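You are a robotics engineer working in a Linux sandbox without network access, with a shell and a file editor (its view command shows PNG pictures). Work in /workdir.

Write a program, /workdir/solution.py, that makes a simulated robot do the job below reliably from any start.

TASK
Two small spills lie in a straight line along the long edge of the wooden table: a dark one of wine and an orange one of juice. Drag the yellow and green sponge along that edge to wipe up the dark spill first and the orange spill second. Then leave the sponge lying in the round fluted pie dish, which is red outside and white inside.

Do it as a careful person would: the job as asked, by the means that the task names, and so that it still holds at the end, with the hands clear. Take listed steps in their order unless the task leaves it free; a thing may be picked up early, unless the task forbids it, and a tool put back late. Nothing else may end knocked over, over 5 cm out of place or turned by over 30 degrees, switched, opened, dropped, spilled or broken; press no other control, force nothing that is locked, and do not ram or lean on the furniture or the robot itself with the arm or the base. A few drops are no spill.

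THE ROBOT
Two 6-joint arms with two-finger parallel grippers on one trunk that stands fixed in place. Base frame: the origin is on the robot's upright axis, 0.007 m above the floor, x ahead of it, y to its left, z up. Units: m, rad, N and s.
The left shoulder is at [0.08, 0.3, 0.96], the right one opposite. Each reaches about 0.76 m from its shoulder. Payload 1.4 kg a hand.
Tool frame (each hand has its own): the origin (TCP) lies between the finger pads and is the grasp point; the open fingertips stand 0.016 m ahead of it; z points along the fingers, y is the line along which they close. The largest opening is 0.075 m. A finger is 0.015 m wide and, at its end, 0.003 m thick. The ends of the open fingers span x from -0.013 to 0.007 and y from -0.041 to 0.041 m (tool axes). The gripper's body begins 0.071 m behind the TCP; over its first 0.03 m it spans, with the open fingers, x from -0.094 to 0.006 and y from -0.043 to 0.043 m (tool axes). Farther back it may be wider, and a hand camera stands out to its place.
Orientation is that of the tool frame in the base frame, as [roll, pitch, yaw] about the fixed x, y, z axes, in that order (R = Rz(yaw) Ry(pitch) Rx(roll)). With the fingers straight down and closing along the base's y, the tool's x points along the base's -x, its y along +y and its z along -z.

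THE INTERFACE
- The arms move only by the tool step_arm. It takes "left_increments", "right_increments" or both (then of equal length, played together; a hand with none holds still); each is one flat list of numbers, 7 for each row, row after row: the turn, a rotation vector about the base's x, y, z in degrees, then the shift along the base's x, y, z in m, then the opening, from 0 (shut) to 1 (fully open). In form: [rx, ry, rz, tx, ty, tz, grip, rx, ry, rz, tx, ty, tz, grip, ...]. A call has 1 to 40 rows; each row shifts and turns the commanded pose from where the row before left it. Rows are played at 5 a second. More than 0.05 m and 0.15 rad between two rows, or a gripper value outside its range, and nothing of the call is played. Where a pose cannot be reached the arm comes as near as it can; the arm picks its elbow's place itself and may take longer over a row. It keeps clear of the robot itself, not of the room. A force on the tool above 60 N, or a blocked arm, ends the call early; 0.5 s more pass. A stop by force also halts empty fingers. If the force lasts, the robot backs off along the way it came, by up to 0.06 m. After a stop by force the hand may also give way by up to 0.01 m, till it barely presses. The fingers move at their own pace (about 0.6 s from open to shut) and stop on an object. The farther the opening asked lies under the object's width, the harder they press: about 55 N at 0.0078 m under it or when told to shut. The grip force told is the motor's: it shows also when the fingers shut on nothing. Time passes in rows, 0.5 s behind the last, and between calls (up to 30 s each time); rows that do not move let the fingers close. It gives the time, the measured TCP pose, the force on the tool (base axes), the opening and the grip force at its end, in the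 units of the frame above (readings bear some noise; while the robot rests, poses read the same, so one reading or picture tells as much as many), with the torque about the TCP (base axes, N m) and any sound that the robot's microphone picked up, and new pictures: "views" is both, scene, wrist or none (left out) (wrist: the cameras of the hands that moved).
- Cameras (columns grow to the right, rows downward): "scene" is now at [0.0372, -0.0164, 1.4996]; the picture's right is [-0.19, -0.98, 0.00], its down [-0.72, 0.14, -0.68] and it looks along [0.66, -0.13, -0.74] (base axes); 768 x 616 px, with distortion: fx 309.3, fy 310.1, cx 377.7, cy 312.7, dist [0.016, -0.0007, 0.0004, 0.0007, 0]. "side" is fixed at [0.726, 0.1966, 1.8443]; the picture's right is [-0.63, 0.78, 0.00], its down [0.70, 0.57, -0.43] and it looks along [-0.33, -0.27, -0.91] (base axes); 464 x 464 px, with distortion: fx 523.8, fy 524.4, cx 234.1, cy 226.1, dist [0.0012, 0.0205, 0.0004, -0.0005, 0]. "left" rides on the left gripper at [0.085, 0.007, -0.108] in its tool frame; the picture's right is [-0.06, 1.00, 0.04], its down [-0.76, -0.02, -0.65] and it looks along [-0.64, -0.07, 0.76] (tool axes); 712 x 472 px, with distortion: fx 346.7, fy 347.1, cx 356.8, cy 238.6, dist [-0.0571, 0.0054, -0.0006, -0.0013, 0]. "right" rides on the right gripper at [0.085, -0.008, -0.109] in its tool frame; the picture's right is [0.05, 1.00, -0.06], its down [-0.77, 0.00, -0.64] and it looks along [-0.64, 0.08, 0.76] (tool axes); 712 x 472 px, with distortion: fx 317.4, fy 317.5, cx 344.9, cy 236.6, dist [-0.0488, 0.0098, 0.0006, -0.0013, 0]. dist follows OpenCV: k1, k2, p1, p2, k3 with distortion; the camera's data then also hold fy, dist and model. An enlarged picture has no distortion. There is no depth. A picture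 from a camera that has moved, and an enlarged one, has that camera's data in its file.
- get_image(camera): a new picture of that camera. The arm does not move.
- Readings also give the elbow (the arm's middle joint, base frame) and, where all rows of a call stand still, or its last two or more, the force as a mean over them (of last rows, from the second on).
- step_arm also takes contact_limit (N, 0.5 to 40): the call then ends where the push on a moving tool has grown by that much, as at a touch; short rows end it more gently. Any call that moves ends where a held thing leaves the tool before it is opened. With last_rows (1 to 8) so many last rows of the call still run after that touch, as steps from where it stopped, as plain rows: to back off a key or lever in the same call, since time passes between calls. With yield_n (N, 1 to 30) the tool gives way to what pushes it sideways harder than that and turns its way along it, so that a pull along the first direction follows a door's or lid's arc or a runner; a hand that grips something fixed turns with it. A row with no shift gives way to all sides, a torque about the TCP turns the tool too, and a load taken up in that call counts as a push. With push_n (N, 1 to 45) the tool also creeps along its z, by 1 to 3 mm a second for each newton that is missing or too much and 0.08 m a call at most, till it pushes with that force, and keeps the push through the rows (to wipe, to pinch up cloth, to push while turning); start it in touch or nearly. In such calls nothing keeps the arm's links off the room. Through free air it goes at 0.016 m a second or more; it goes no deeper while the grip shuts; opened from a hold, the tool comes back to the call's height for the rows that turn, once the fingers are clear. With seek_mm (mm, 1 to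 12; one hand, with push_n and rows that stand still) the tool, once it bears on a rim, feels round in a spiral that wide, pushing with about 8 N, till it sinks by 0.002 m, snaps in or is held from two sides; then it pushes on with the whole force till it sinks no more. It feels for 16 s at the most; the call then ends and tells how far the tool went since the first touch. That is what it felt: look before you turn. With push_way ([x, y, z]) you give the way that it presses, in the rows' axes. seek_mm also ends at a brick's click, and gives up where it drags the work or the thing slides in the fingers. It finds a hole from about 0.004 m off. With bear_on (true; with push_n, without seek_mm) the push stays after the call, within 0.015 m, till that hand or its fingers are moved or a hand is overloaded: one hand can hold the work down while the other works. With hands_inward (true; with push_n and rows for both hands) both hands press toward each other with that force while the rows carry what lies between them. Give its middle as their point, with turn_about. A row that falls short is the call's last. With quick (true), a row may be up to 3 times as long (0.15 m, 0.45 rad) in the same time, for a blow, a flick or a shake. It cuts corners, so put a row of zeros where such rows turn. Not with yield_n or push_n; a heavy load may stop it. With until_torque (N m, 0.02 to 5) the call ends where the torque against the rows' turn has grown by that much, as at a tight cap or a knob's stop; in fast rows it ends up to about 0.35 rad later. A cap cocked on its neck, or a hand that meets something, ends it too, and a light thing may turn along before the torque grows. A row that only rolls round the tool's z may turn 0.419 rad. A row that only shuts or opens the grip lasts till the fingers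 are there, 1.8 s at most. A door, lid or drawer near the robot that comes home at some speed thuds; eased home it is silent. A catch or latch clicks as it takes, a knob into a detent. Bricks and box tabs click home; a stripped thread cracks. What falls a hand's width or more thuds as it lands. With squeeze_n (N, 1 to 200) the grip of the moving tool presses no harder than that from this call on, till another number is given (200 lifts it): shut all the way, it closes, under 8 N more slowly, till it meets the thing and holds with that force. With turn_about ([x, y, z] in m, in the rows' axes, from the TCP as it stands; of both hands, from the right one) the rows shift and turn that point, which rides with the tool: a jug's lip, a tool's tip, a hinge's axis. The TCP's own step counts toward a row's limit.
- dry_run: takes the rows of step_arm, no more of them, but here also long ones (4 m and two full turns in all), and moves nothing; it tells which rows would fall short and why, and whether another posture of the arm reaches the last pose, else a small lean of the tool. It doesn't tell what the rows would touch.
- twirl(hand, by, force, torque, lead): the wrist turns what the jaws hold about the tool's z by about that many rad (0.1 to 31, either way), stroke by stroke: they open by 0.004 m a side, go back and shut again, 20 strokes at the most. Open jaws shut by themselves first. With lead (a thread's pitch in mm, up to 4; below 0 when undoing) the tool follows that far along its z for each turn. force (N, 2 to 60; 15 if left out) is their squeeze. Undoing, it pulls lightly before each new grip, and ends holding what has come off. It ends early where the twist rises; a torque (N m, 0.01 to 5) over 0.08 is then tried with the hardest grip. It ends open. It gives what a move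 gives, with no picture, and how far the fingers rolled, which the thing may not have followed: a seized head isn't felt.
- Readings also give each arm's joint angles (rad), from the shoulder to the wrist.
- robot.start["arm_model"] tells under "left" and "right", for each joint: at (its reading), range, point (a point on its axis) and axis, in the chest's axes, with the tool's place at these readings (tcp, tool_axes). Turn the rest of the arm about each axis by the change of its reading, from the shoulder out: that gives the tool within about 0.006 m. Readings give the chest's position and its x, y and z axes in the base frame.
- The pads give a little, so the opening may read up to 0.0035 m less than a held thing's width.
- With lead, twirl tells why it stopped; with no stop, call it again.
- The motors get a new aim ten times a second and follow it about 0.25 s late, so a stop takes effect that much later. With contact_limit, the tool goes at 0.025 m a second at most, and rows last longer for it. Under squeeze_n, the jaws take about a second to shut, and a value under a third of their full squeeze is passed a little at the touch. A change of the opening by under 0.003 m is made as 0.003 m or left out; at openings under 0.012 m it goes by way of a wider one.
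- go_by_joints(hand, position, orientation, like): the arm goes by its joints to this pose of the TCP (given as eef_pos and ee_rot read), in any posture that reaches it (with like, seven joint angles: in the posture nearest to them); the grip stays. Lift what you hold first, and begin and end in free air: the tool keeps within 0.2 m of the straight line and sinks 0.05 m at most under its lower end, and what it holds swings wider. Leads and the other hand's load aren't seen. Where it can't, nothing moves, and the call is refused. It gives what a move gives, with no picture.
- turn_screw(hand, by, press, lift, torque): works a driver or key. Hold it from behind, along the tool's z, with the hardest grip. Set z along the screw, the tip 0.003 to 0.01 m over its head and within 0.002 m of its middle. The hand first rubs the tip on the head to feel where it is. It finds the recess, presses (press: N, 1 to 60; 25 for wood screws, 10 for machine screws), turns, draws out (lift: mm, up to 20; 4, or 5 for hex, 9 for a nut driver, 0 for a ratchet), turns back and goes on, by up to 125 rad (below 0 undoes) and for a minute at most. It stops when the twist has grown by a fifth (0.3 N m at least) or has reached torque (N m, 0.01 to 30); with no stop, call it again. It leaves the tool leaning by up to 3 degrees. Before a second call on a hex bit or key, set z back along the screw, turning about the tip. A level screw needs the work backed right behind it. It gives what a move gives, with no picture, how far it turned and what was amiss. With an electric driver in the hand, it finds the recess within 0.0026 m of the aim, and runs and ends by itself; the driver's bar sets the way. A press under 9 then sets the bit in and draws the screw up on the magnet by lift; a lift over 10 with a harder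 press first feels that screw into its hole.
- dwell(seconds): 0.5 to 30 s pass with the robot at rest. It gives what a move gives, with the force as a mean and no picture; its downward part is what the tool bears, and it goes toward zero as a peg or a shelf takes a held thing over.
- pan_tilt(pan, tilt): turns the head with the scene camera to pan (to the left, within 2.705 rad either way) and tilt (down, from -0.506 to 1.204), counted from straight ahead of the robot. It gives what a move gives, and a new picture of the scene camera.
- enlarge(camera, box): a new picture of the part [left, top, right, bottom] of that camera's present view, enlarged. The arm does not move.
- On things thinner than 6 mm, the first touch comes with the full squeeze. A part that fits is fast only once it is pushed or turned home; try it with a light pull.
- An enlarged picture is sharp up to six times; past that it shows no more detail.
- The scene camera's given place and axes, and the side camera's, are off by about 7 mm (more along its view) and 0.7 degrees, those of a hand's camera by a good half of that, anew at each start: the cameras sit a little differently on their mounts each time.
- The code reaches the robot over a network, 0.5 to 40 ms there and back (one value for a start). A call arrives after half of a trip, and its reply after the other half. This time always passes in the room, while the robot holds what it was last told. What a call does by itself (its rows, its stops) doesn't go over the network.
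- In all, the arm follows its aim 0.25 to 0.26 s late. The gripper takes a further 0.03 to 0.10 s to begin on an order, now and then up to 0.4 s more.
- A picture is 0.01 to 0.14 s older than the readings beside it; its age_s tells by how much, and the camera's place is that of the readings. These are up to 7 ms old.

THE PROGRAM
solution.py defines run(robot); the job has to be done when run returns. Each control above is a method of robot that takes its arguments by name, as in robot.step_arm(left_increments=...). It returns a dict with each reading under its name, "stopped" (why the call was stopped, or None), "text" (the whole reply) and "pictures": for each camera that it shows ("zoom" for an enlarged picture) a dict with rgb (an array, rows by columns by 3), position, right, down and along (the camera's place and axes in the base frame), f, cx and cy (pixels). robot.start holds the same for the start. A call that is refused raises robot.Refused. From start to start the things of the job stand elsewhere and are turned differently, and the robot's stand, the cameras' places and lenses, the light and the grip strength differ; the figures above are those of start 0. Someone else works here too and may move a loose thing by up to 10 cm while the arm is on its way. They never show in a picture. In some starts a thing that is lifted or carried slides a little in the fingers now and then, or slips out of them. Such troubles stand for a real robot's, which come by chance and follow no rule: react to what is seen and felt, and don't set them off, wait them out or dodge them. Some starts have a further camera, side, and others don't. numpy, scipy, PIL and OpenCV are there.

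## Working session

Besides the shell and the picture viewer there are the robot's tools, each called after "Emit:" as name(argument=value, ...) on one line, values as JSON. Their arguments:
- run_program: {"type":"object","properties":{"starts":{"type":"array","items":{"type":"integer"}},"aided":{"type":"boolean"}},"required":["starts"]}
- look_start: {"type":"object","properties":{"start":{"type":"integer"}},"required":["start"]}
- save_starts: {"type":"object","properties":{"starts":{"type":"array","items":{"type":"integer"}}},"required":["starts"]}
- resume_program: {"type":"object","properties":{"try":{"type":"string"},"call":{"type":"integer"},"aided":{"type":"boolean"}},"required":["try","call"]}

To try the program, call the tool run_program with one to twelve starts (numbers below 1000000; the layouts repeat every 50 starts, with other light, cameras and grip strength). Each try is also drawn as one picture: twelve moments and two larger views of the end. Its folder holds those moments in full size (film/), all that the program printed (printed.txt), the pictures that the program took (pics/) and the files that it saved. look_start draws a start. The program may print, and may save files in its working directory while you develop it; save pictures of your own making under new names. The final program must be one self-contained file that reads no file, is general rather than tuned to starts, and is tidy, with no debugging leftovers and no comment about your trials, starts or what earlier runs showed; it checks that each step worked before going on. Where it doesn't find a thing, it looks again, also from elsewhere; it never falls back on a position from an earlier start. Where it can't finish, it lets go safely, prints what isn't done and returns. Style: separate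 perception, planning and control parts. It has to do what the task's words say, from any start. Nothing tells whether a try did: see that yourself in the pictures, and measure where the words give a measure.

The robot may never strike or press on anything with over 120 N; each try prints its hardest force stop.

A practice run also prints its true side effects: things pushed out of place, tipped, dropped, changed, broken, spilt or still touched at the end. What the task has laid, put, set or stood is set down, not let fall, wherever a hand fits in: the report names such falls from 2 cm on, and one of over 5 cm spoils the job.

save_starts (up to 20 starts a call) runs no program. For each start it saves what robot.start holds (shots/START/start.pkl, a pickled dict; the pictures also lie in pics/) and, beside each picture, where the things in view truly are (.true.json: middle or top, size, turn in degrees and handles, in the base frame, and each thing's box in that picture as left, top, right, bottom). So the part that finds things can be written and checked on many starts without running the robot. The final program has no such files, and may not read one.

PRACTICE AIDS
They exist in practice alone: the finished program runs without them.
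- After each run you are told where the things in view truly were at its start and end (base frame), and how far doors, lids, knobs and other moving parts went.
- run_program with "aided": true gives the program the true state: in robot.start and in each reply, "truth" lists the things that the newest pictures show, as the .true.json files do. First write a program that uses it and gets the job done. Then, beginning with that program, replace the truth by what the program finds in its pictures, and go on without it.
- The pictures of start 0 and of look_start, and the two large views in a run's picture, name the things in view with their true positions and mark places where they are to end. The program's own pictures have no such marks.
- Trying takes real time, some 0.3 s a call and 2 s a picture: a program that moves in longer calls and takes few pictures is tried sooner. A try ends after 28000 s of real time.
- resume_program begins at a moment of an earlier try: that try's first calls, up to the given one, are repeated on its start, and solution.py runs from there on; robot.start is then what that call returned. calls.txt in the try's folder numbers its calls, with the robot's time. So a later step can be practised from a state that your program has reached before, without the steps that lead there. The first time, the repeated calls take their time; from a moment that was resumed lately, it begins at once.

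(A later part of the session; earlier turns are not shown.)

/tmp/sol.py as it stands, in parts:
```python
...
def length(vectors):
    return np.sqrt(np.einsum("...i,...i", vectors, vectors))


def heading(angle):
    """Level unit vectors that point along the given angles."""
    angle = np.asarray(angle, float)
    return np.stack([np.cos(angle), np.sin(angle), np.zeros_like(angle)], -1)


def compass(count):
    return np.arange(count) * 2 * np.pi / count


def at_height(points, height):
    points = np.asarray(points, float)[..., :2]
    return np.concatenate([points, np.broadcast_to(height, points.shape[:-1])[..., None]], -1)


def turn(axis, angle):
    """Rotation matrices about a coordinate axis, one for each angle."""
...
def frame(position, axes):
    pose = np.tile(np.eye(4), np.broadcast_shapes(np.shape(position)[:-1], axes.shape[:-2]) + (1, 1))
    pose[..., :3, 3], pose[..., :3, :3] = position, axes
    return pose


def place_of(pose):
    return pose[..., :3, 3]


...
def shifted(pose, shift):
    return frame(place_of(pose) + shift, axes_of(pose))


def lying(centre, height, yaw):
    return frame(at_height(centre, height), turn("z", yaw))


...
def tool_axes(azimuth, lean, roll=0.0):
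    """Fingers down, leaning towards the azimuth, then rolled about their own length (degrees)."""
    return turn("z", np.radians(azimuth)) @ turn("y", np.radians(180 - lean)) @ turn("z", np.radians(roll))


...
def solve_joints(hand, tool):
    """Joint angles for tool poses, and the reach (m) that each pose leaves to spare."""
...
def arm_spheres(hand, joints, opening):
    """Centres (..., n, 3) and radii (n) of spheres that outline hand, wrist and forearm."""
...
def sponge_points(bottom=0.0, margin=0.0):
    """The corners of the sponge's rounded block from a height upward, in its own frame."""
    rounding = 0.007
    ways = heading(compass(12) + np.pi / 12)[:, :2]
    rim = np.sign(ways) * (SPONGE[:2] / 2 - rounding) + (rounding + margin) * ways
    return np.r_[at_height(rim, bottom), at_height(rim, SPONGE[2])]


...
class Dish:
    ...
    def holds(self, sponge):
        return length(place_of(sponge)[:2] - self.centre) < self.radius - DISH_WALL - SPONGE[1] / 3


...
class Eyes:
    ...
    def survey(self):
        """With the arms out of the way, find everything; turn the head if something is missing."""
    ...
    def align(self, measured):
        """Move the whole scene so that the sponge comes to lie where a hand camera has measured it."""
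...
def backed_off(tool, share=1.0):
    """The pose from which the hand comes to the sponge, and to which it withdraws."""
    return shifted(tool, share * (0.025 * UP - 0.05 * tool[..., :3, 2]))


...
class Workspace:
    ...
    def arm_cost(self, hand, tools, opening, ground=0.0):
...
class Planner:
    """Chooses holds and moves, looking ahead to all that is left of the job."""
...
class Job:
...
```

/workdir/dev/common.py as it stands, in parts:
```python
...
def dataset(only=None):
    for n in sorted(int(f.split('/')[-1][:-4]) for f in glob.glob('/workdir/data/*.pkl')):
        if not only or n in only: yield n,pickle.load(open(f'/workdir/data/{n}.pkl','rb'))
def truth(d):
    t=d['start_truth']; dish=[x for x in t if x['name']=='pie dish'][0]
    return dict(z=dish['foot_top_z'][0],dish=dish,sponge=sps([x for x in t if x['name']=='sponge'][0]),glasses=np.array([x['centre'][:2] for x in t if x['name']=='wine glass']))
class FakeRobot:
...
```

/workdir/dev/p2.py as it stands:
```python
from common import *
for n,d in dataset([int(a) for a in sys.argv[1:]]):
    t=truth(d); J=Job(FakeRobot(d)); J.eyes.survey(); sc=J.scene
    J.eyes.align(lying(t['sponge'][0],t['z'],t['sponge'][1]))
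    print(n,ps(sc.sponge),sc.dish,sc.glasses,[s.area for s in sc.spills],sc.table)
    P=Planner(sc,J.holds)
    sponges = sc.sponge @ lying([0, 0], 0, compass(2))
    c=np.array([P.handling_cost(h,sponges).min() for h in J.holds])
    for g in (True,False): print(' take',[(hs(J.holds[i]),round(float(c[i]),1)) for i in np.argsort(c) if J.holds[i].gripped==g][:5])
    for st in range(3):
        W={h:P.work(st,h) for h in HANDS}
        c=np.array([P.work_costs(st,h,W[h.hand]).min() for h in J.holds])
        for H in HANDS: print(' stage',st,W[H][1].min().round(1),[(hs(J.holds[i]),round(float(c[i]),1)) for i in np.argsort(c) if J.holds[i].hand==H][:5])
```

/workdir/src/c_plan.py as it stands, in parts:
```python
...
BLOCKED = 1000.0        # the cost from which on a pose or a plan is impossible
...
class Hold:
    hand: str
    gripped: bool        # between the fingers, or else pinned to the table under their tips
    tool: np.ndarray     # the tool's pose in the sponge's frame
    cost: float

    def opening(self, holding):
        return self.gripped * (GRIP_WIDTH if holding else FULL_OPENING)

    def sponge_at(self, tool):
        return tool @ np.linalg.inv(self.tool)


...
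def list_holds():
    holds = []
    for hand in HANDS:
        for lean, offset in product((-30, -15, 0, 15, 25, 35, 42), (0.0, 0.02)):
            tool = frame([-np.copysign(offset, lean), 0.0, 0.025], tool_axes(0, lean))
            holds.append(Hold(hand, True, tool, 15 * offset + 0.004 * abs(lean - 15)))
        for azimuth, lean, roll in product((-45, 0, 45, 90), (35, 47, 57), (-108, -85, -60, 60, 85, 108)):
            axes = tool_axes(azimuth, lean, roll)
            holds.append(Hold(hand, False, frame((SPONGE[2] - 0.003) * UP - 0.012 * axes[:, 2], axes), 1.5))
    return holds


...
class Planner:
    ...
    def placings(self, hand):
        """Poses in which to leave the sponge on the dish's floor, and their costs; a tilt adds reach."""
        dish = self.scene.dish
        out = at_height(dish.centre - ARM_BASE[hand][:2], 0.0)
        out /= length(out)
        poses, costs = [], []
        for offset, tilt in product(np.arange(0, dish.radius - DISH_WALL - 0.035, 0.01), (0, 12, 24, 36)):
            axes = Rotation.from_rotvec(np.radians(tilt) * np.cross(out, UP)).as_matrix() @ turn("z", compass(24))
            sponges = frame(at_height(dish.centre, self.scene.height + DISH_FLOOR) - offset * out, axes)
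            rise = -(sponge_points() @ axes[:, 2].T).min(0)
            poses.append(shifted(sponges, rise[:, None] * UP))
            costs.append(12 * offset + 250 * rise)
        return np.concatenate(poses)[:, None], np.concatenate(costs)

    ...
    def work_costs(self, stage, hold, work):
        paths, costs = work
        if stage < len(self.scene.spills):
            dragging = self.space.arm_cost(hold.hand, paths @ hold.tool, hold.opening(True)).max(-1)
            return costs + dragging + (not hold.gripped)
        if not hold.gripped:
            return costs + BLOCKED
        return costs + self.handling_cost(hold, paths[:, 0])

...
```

```bash
cd /workdir && python3 - <<'E'
s=open('src/c_plan.py').read()
s=s.replace('''        for azimuth, lean, roll in product((-45, 0, 45, 90), (35, 47, 57), (-108, -85, -60, 60, 85, 108)):
            axes = tool_axes(azimuth, lean, roll)
            holds.append(Hold(hand, False, frame((SPONGE[2] - 0.003) * UP - 0.012 * axes[:, 2], axes), 1.5))
''','''        for (lean, offset), azimuth, roll in product(((40, 0), (53, 0), (62, 0), (69, 0), (62, 0.012), (70, 0.024)),
                                                     range(0, 180, 30), (-92, -60, 60, 92)):
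            axes = tool_axes(azimuth, lean, roll)
            touch = (SPONGE[2] - 0.002) * UP - offset * heading(np.radians(azimuth))
            cost = 1.5 + 0.06 * max(lean - 50, 0) + 60 * offset
            holds.append(Hold(hand, False, not offset, frame(touch - 0.012 * axes[:, 2], axes), cost))
''')
s=s.replace("Hold(hand, True, tool,","Hold(hand, True, True, tool,")
s=s.replace('''    tool: np.ndarray     # the tool's pose''','''    steers: bool         # whether the sponge keeps its way when it is dragged sideways
    tool: np.ndarray     # the tool's pose''')
s=s.replace("return costs + dragging + (not hold.gripped)","return costs + dragging + BLOCKED * (not hold.steers)")
a=s.index("        for offset, tilt in product"); b=s.index("        return np.concatenate(poses)")
s=s[:a]+'''        floor = at_height(dish.centre, self.scene.height + DISH_FLOOR)
        for offset, tilt, gap in product(np.arange(0, dish.radius - DISH_WALL - 0.028, 0.01), range(0, 50, 12), (0, 0.012)):
            axes = Rotation.from_rotvec(np.radians(tilt) * np.cross(out, UP)).as_matrix() @ turn("z", compass(24))
            rise = gap - (sponge_points() @ axes[:, 2].T).min(0)
            fall = rise - SPONGE[2] / 2 * (1 - axes[:, 2, 2])
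            poses.append(frame(floor - offset * out + rise[:, None] * UP, axes))
            costs.append(12 * offset + 250 * fall)
'''+s[b:]
open('src/c_plan.py','w').write(s)
E
python3 dev/p1.py 0 18 30; python3 -m cProfile -s tottime dev/p1.py 0 | head -25
```

```text
0 g2 | Rpress az60 l40 r-60 0.0 wipe(y30 -0.16) 0.0 letgo | Lgrip42/0 0.1 wipe(y30 -0.16) 0.0 place off0.05 tilt0 0.1 [4.7s]
18 g2  !!! no hand can get to the sponge and on with it [3.5s]
30 g2 | Lpress az120 l53 r60 0.0 wipe(y120 -0.08) 0.1 letgo | Lpress az120 l40 r92 0.1 aside(0.382,0.216,0.894,-130) 0.1 | Rpress az30 l53 r92 0.0 aside(0.382,0.216,0.894,50) 0.0 | Rpress az30 l53 r92 0.0 aside(0.382,0.216,0.894,50) 0.0 | Rpress az30 l53 r92 0.0 aside(0.382,0.216,0.894,50) 0.0 | Rpress az30 l53 r92 0.0 aside(0.382,0.216,0.894,50) 0.0 | Rpress az30 l53 r92 0.0 aside(0.382,0.216,0.894,50) 0.0 | Rpress az30 l53 r92 0.0 aside(0.382,0.216,0.894,50) 0.0  [4.7s]
0 g2 | Rpress az60 l40 r-60 0.0 wipe(y30 -0.16) 0.0 letgo | Lgrip42/0 0.1 wipe(y30 -0.16) 0.0 place off0.05 tilt0 0.1 [5.2s]
         4383977 function calls (4365347 primitive calls) in 26.637 seconds

   Ordered by: internal time

   ncalls  tottime  percall  cumtime  percall filename:lineno(function)
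     6695    6.785    0.001   10.245    0.002 sol.py:811(room_from_things)
    40425    2.406    0.000    2.406    0.000 {built-in method numpy._core._multiarray_umath.c_einsum}
     6653    2.235    0.000    4.051    0.001 sol.py:148(solve_joints)
     6640    1.562    0.000   23.528    0.004 sol.py:823(arm_cost)
    51596    1.321    0.000    2.020    0.000 sol.py:66(turn)
     6720    1.299    0.000    1.431    0.000 sol.py:208(to_local)
     7709    1.005    0.000    1.038    0.000 sol.py:103(carried)
    34872    0.961    0.000    0.961    0.000 {method 'reduce' of 'numpy.ufunc' objects}
     6653    0.917    0.000    2.326    0.000 sol.py:132(arm_chain)
    40425    0.730    0.000    3.193    0.000 sol.py:47(length)
     6716    0.716    0.000    2.146    0.000 sol.py:214(inside)
    35731    0.561    0.000    0.600    0.000 shape_base.py:380(stack)
     6645    0.523    0.000    5.141    0.001 sol.py:183(arm_spheres)
     2356    0.441    0.000   20.490    0.009 sol.py:933(handling_cost)
    63876    0.323    0.000    0.658    0.000 _shape_base_impl.py:1211(tile)
      204    0.238    0.001    0.280    0.001 sol.py:271(project)
    15488    0.195    0.000    0.407    0.000 sol.py:51(heading)
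    12280    0.162    0.000    0.473    0.000 sol.py:77(frame)
    63955    0.154    0.000    0.215    0.000 _twodim_base_impl.py:176(eye)
```

```bash
cd /workdir && python3 dev/p2.py 18 30 | cut -c1-260
```

```text
18 (0.824,-0.159,0.904,52) Dish(centre=array([0.815, 0.118]), radius=np.float64(0.12038504767063035)) [array([ 0.739, -0.256]), array([0.605, 0.35 ])] [Rectangle(centre=array([ 0.58 , -0.024]), yaw=np.float64(1.5532542178525992), half=array([0.037, 0.029])), R
 take [('Rgrip-30/20', 1307.0), ('Rgrip-30/0', 1356.2), ('Rgrip42/20', 1398.1), ('Rgrip42/0', 1456.3), ('Rgrip-15/20', 1499.1)]
 take [('Rpress az150 l70 r92', 1006.4), ('Rpress az150 l69 r-92', 1007.2), ('Rpress az120 l69 r92', 1007.5), ('Rpress az150 l70 r-60', 1008.6), ('Rpress az150 l70 r-92', 1009.2)]
 stage 0 0.3 [('Lpress az150 l69 r-60', 0.4), ('Lpress az0 l69 r-60', 0.4), ('Lpress az120 l69 r-60', 0.4), ('Lpress az150 l62 r-92', 0.4), ('Lpress az120 l62 r-92', 0.4)]
 stage 0 0.3 [('Rpress az150 l62 r60', 0.3), ('Rpress az0 l69 r60', 0.3), ('Rpress az60 l69 r60', 0.3), ('Rpress az30 l69 r60', 0.3), ('Rpress az60 l53 r92', 0.3)]
 stage 1 0.3 [('Lpress az0 l62 r-60', 0.3), ('Lpress az150 l62 r-60', 0.3), ('Lpress az150 l62 r60', 0.3), ('Lpress az120 l62 r-60', 0.3), ('Lpress az30 l62 r60', 0.3)]
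 stage 1 0.3 [('Rpress az30 l69 r60', 0.4), ('Rpress az30 l62 r92', 0.4), ('Rpress az0 l69 r60', 0.4), ('Rpress az60 l69 r60', 0.4), ('Rpress az90 l69 r60', 0.4)]
 stage 2 0.0 [('Lgrip25/0', 12.2), ('Lgrip42/20', 12.5), ('Lgrip35/0', 12.7), ('Lgrip15/20', 13.5), ('Lgrip25/20', 13.5)]
 stage 2 0.0 [('Rpress az0 l53 r60', 1000.0), ('Rpress az60 l53 r92', 1000.0), ('Rpress az60 l53 r60', 1000.0), ('Rpress az60 l53 r-60', 1000.0), ('Rpress az60 l53 r-92', 1000.0)]
30 (0.427,0.121,0.894,71) Dish(centre=array([ 0.502, -0.08 ]), radius=np.float64(0.1279187561861623)) [array([0.474, 0.32 ]), array([ 0.629, -0.247])] [Rectangle(centre=array([0.684, 0.118]), yaw=np.float64(4.799369036653925), half=array([0.033, 0.032])), Rect
 take [('Lgrip-15/0', 2.2), ('Lgrip-30/0', 2.9), ('Lgrip-15/20', 3.4), ('Rgrip35/0', 3.5), ('Rgrip35/20', 3.6)]
 take [('Lpress az120 l53 r60', 0.0), ('Lpress az90 l40 r92', 0.0), ('Lpress az120 l40 r60', 0.0), ('Lpress az90 l40 r-60', 0.0), ('Lpress az120 l40 r92', 0.0)]
 stage 0 0.3 [('Lpress az150 l53 r60', 0.6), ('Lpress az30 l53 r60', 0.6), ('Lpress az90 l53 r60', 0.6), ('Lpress az0 l53 r60', 0.6), ('Lpress az120 l53 r60', 0.6)]
 stage 0 0.3 [('Rpress az30 l69 r-92', 1008.2), ('Rpress az60 l69 r-92', 1008.2), ('Rpress az30 l69 r92', 1009.1), ('Rpress az150 l69 r-92', 1010.5), ('Rpress az120 l69 r-92', 1010.5)]
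 stage 1 0.3 [('Lpress az30 l69 r-92', 5.7), ('Lpress az150 l69 r-92', 5.7), ('Lpress az120 l69 r-92', 5.7), ('Lpress az60 l69 r-92', 5.7), ('Lpress az30 l70 r-60', 1003.2)]
 stage 1 0.3 [('Rpress az120 l53 r92', 5.8), ('Rpress az60 l53 r92', 5.8), ('Rpress az30 l53 r92', 5.8), ('Rpress az150 l53 r92', 5.8), ('Rpress az0 l53 r92', 1005.8)]
 stage 2 0.0 [('Lgrip42/20', 0.2), ('Lgrip35/20', 0.2), ('Lgrip42/0', 0.4), ('Lgrip35/0', 0.5), ('Lgrip25/20', 1.2)]
 stage 2 0.0 [('Rgrip25/20', 0.0), ('Rgrip25/0', 0.1), ('Rgrip35/20', 0.1), ('Rgrip42/20', 0.2), ('Rgrip35/0', 0.4)]
```

```bash
cd /workdir && cat > dev/p4.py <<'E'
from common import *
def parts(P,hand,T,op=0.):
    j,sp=solve_joints(hand,T); c,r=arm_spheres(hand,j,op); sc=P.scene
    tg=(c[...,2]-sc.height-r).min(-1)
    gg=np.min([(np.hypot(np.maximum(length(c[...,:2]-g)-0.04,0),np.maximum(c[...,2]-sc.height-0.105,0))-r).min(-1) for g in sc.glasses],0)
    return sp,tg,gg
for n,d in dataset([18]):
    t=truth(d); J=Job(FakeRobot(d)); J.eyes.survey(); sc=J.scene
    J.eyes.align(lying(t['sponge'][0],t['z'],t['sponge'][1])); P=Planner(sc,J.holds)
    for off in (0.012,0.024,0.032):
        G=np.array(list(product(np.arange(-50,61,5),np.arange(55,80,2.5),np.arange(-115,116,5))))
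        A=tool_axes(G[:,0],G[:,1],G[:,2]); T=frame(at_height(place_of(sc.sponge)-off*heading(0.2),sc.height+0.029)-0.012*A[:,:,2],A)
        c=P.space.arm_cost('right',T,0.); sp,tg,gg=parts(P,'right',T); sp2,tg2,gg2=parts(P,'right',backed_off(T)); sp3,tg3,gg3=parts(P,'right',shifted(T,[-0.04,0.03,0]))
        for i in np.argsort(c)[:60:8]: print(off,G[i],c[i].round(1),np.array([sp[i],tg[i],gg[i]]),np.array([sp2[i],gg2[i]]),np.array([sp3[i],gg3[i]]))
E
python3 dev/p4.py; python3 - <<'E'
import pickle,glob,json,numpy as np
for n in range(40):
    t=json.load(open(glob.glob(f'/workdir/shots/{n}/pics/*scene.true.json')[0]))
    t=t if isinstance(t,list) else t.get('things',t)
    s=[x for x in t if x['name']=='sponge']; d=[x for x in t if x['name']=='pie dish']
    f=lambda p:min(np.hypot(p[0]-.06,p[1]-y) for y in (.3,-.3))
    print(n,[round(f(x[0].get('centre',x[0].get('middle'))),3) if x else None for x in (s,d)],end='; ')
E
```

```text
0.012 [-25.   77.5  75. ] 5.1 [0.001 0.007 0.006] [0.032 0.047] [0.029 0.052]
0.012 [-15.   67.5  90. ] 1005.4 [-0.     0.022 -0.013] [0.031 0.022] [0.03 0.03]
0.012 [-25.  75. 105.] 1005.5 [-0.    -0.011  0.009] [-0.004  0.047] [-0.005  0.055]
0.012 [-10.  70. 110.] 1005.5 [-0.    -0.007 -0.014] [-0.002  0.02 ] [-0.004  0.03 ]
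0.012 [ 20.  70. 115.] 1005.6 [-0.    -0.012 -0.032] [ 0.024 -0.013] [ 0.019 -0.014]
0.012 [ 15.   72.5 -50. ] 1005.7 [-0.001 -0.007 -0.01 ] [0.038 0.017] [0.03  0.031]
0.012 [-10.   67.5  80. ] 1005.7 [-0.001  0.023 -0.013] [0.032 0.014] [0.03  0.019]
0.012 [ 20.   72.5 -45. ] 1005.8 [-0.001 -0.013 -0.013] [0.037 0.007] [0.031 0.024]
0.024 [-30.   77.5  85. ] 2.7 [0.007 0.005 0.019] [0.034 0.057] [0.034 0.061]
0.024 [  0.   77.5 -75. ] 3.6 [0.01  0.007 0.014] [0.052 0.044] [0.038 0.059]
0.024 [-30.   77.5  70. ] 4.1 [0.003 0.008 0.019] [0.028 0.057] [0.029 0.061]
0.024 [-25.   77.5  80. ] 4.3 [0.015 0.006 0.01 ] [0.045 0.049] [0.042 0.056]
0.024 [  0.  75. -85.] 4.4 [0.008 0.009 0.01 ] [0.049 0.045] [0.036 0.054]
0.024 [-25.   72.5  90. ] 4.7 [0.009 0.013 0.008] [0.03  0.047] [0.029 0.054]
0.024 [-30.   72.5  95. ] 4.8 [0.001 0.007 0.019] [0.006 0.056] [0.005 0.061]
0.024 [  5.   77.5 -75. ] 5.0 [0.018 0.007 0.006] [0.061 0.038] [0.046 0.048]
0.032 [ -5.   77.5 -75. ] 1.8 [0.009 0.007 0.03 ] [0.049 0.048] [0.036 0.074]
0.032 [  0.   72.5 -70. ] 2.3 [0.008 0.016 0.023] [0.046 0.043] [0.036 0.068]
0.032 [ -5.   77.5 -85. ] 2.5 [0.011 0.005 0.027] [0.051 0.048] [0.037 0.072]
0.032 [  0.   77.5 -80. ] 2.6 [0.019 0.006 0.02 ] [0.061 0.044] [0.046 0.064]
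0.032 [  0.   72.5 -80. ] 2.9 [0.011 0.014 0.019] [0.049 0.044] [0.038 0.062]
0.032 [  0.   77.5 -90. ] 3.1 [0.021 0.005 0.017] [0.063 0.044] [0.048 0.06 ]
0.032 [  5.  75. -70.] 3.3 [0.021 0.012 0.016] [0.061 0.037] [0.049 0.058]
0.032 [ -5.   72.5 -90. ] 3.4 [0.004 0.013 0.022] [0.041 0.048] [0.031 0.068]
0 [np.float64(0.428), np.float64(0.655)]; 1 [np.float64(0.528), np.float64(0.601)]; 2 [np.float64(0.507), np.float64(0.607)]; 3 [np.float64(0.528), np.float64(0.585)]; 4 [np.float64(0.703), np.float64(0.585)]; 5 [np.float64(0.562), np.float64(0.627)]; 6 [np.float64(0.573), np.float64(0.371)]; 7 [np.float64(0.664), np.float64(0.722)]; 8 [np.float64(0.551), np.float64(0.775)]; 9 [np.float64(0.677), np.float64(0.585)]; 10 [np.float64(0.51), np.float64(0.59)]; 11 [np.float64(0.692), np.float64(0.657)]; 12 [np.float64(0.36), np.float64(0.386)]; 13 [np.float64(0.633), np.float64(0.663)]; 14 [np.float64(0.579), np.float64(0.623)]; 15 [np.float64(0.711), np.float64(0.626)]; 16 [np.float64(0.602), np.float64(0.659)]; 17 [np.float64(0.723), np.float64(0.616)]; 18 [np.float64(0.777), np.float64(0.777)]; 19 [np.float64(0.629), np.float64(0.659)]; 20 [np.float64(0.562), np.float64(0.637)]; 21 [np.float64(0.588), np.float64(0.583)]; 22 [np.float64(0.57), np.float64(0.567)]; 23 [np.float64(0.503), np.float64(0.598)]; 24 [np.float64(0.417), np.float64(0.417)]; 25 [np.float64(0.465), np.float64(0.628)]; 26 [np.float64(0.684), np.float64(0.645)]; 27 [np.float64(0.587), np.float64(0.626)]; 28 [np.float64(0.653), np.float64(0.624)]; 29 [np.float64(0.617), np.float64(0.642)]; 30 [np.float64(0.408), np.float64(0.496)]; 31 [np.float64(0.326), np.float64(0.521)]; 32 [np.float64(0.543), np.float64(0.586)]; 33 [np.float64(0.461), np.float64(0.572)]; 34 [np.float64(0.64), np.float64(0.673)]; 35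 [np.float64(0.616), np.float64(0.623)]; 36 [np.float64(0.574), np.float64(0.589)]; 37 [np.float64(0.585), np.float64(0.603)]; 38 [np.float64(0.538), np.float64(0.647)]; 39 [np.float64(0.587), np.float64(0.532)]; 
```

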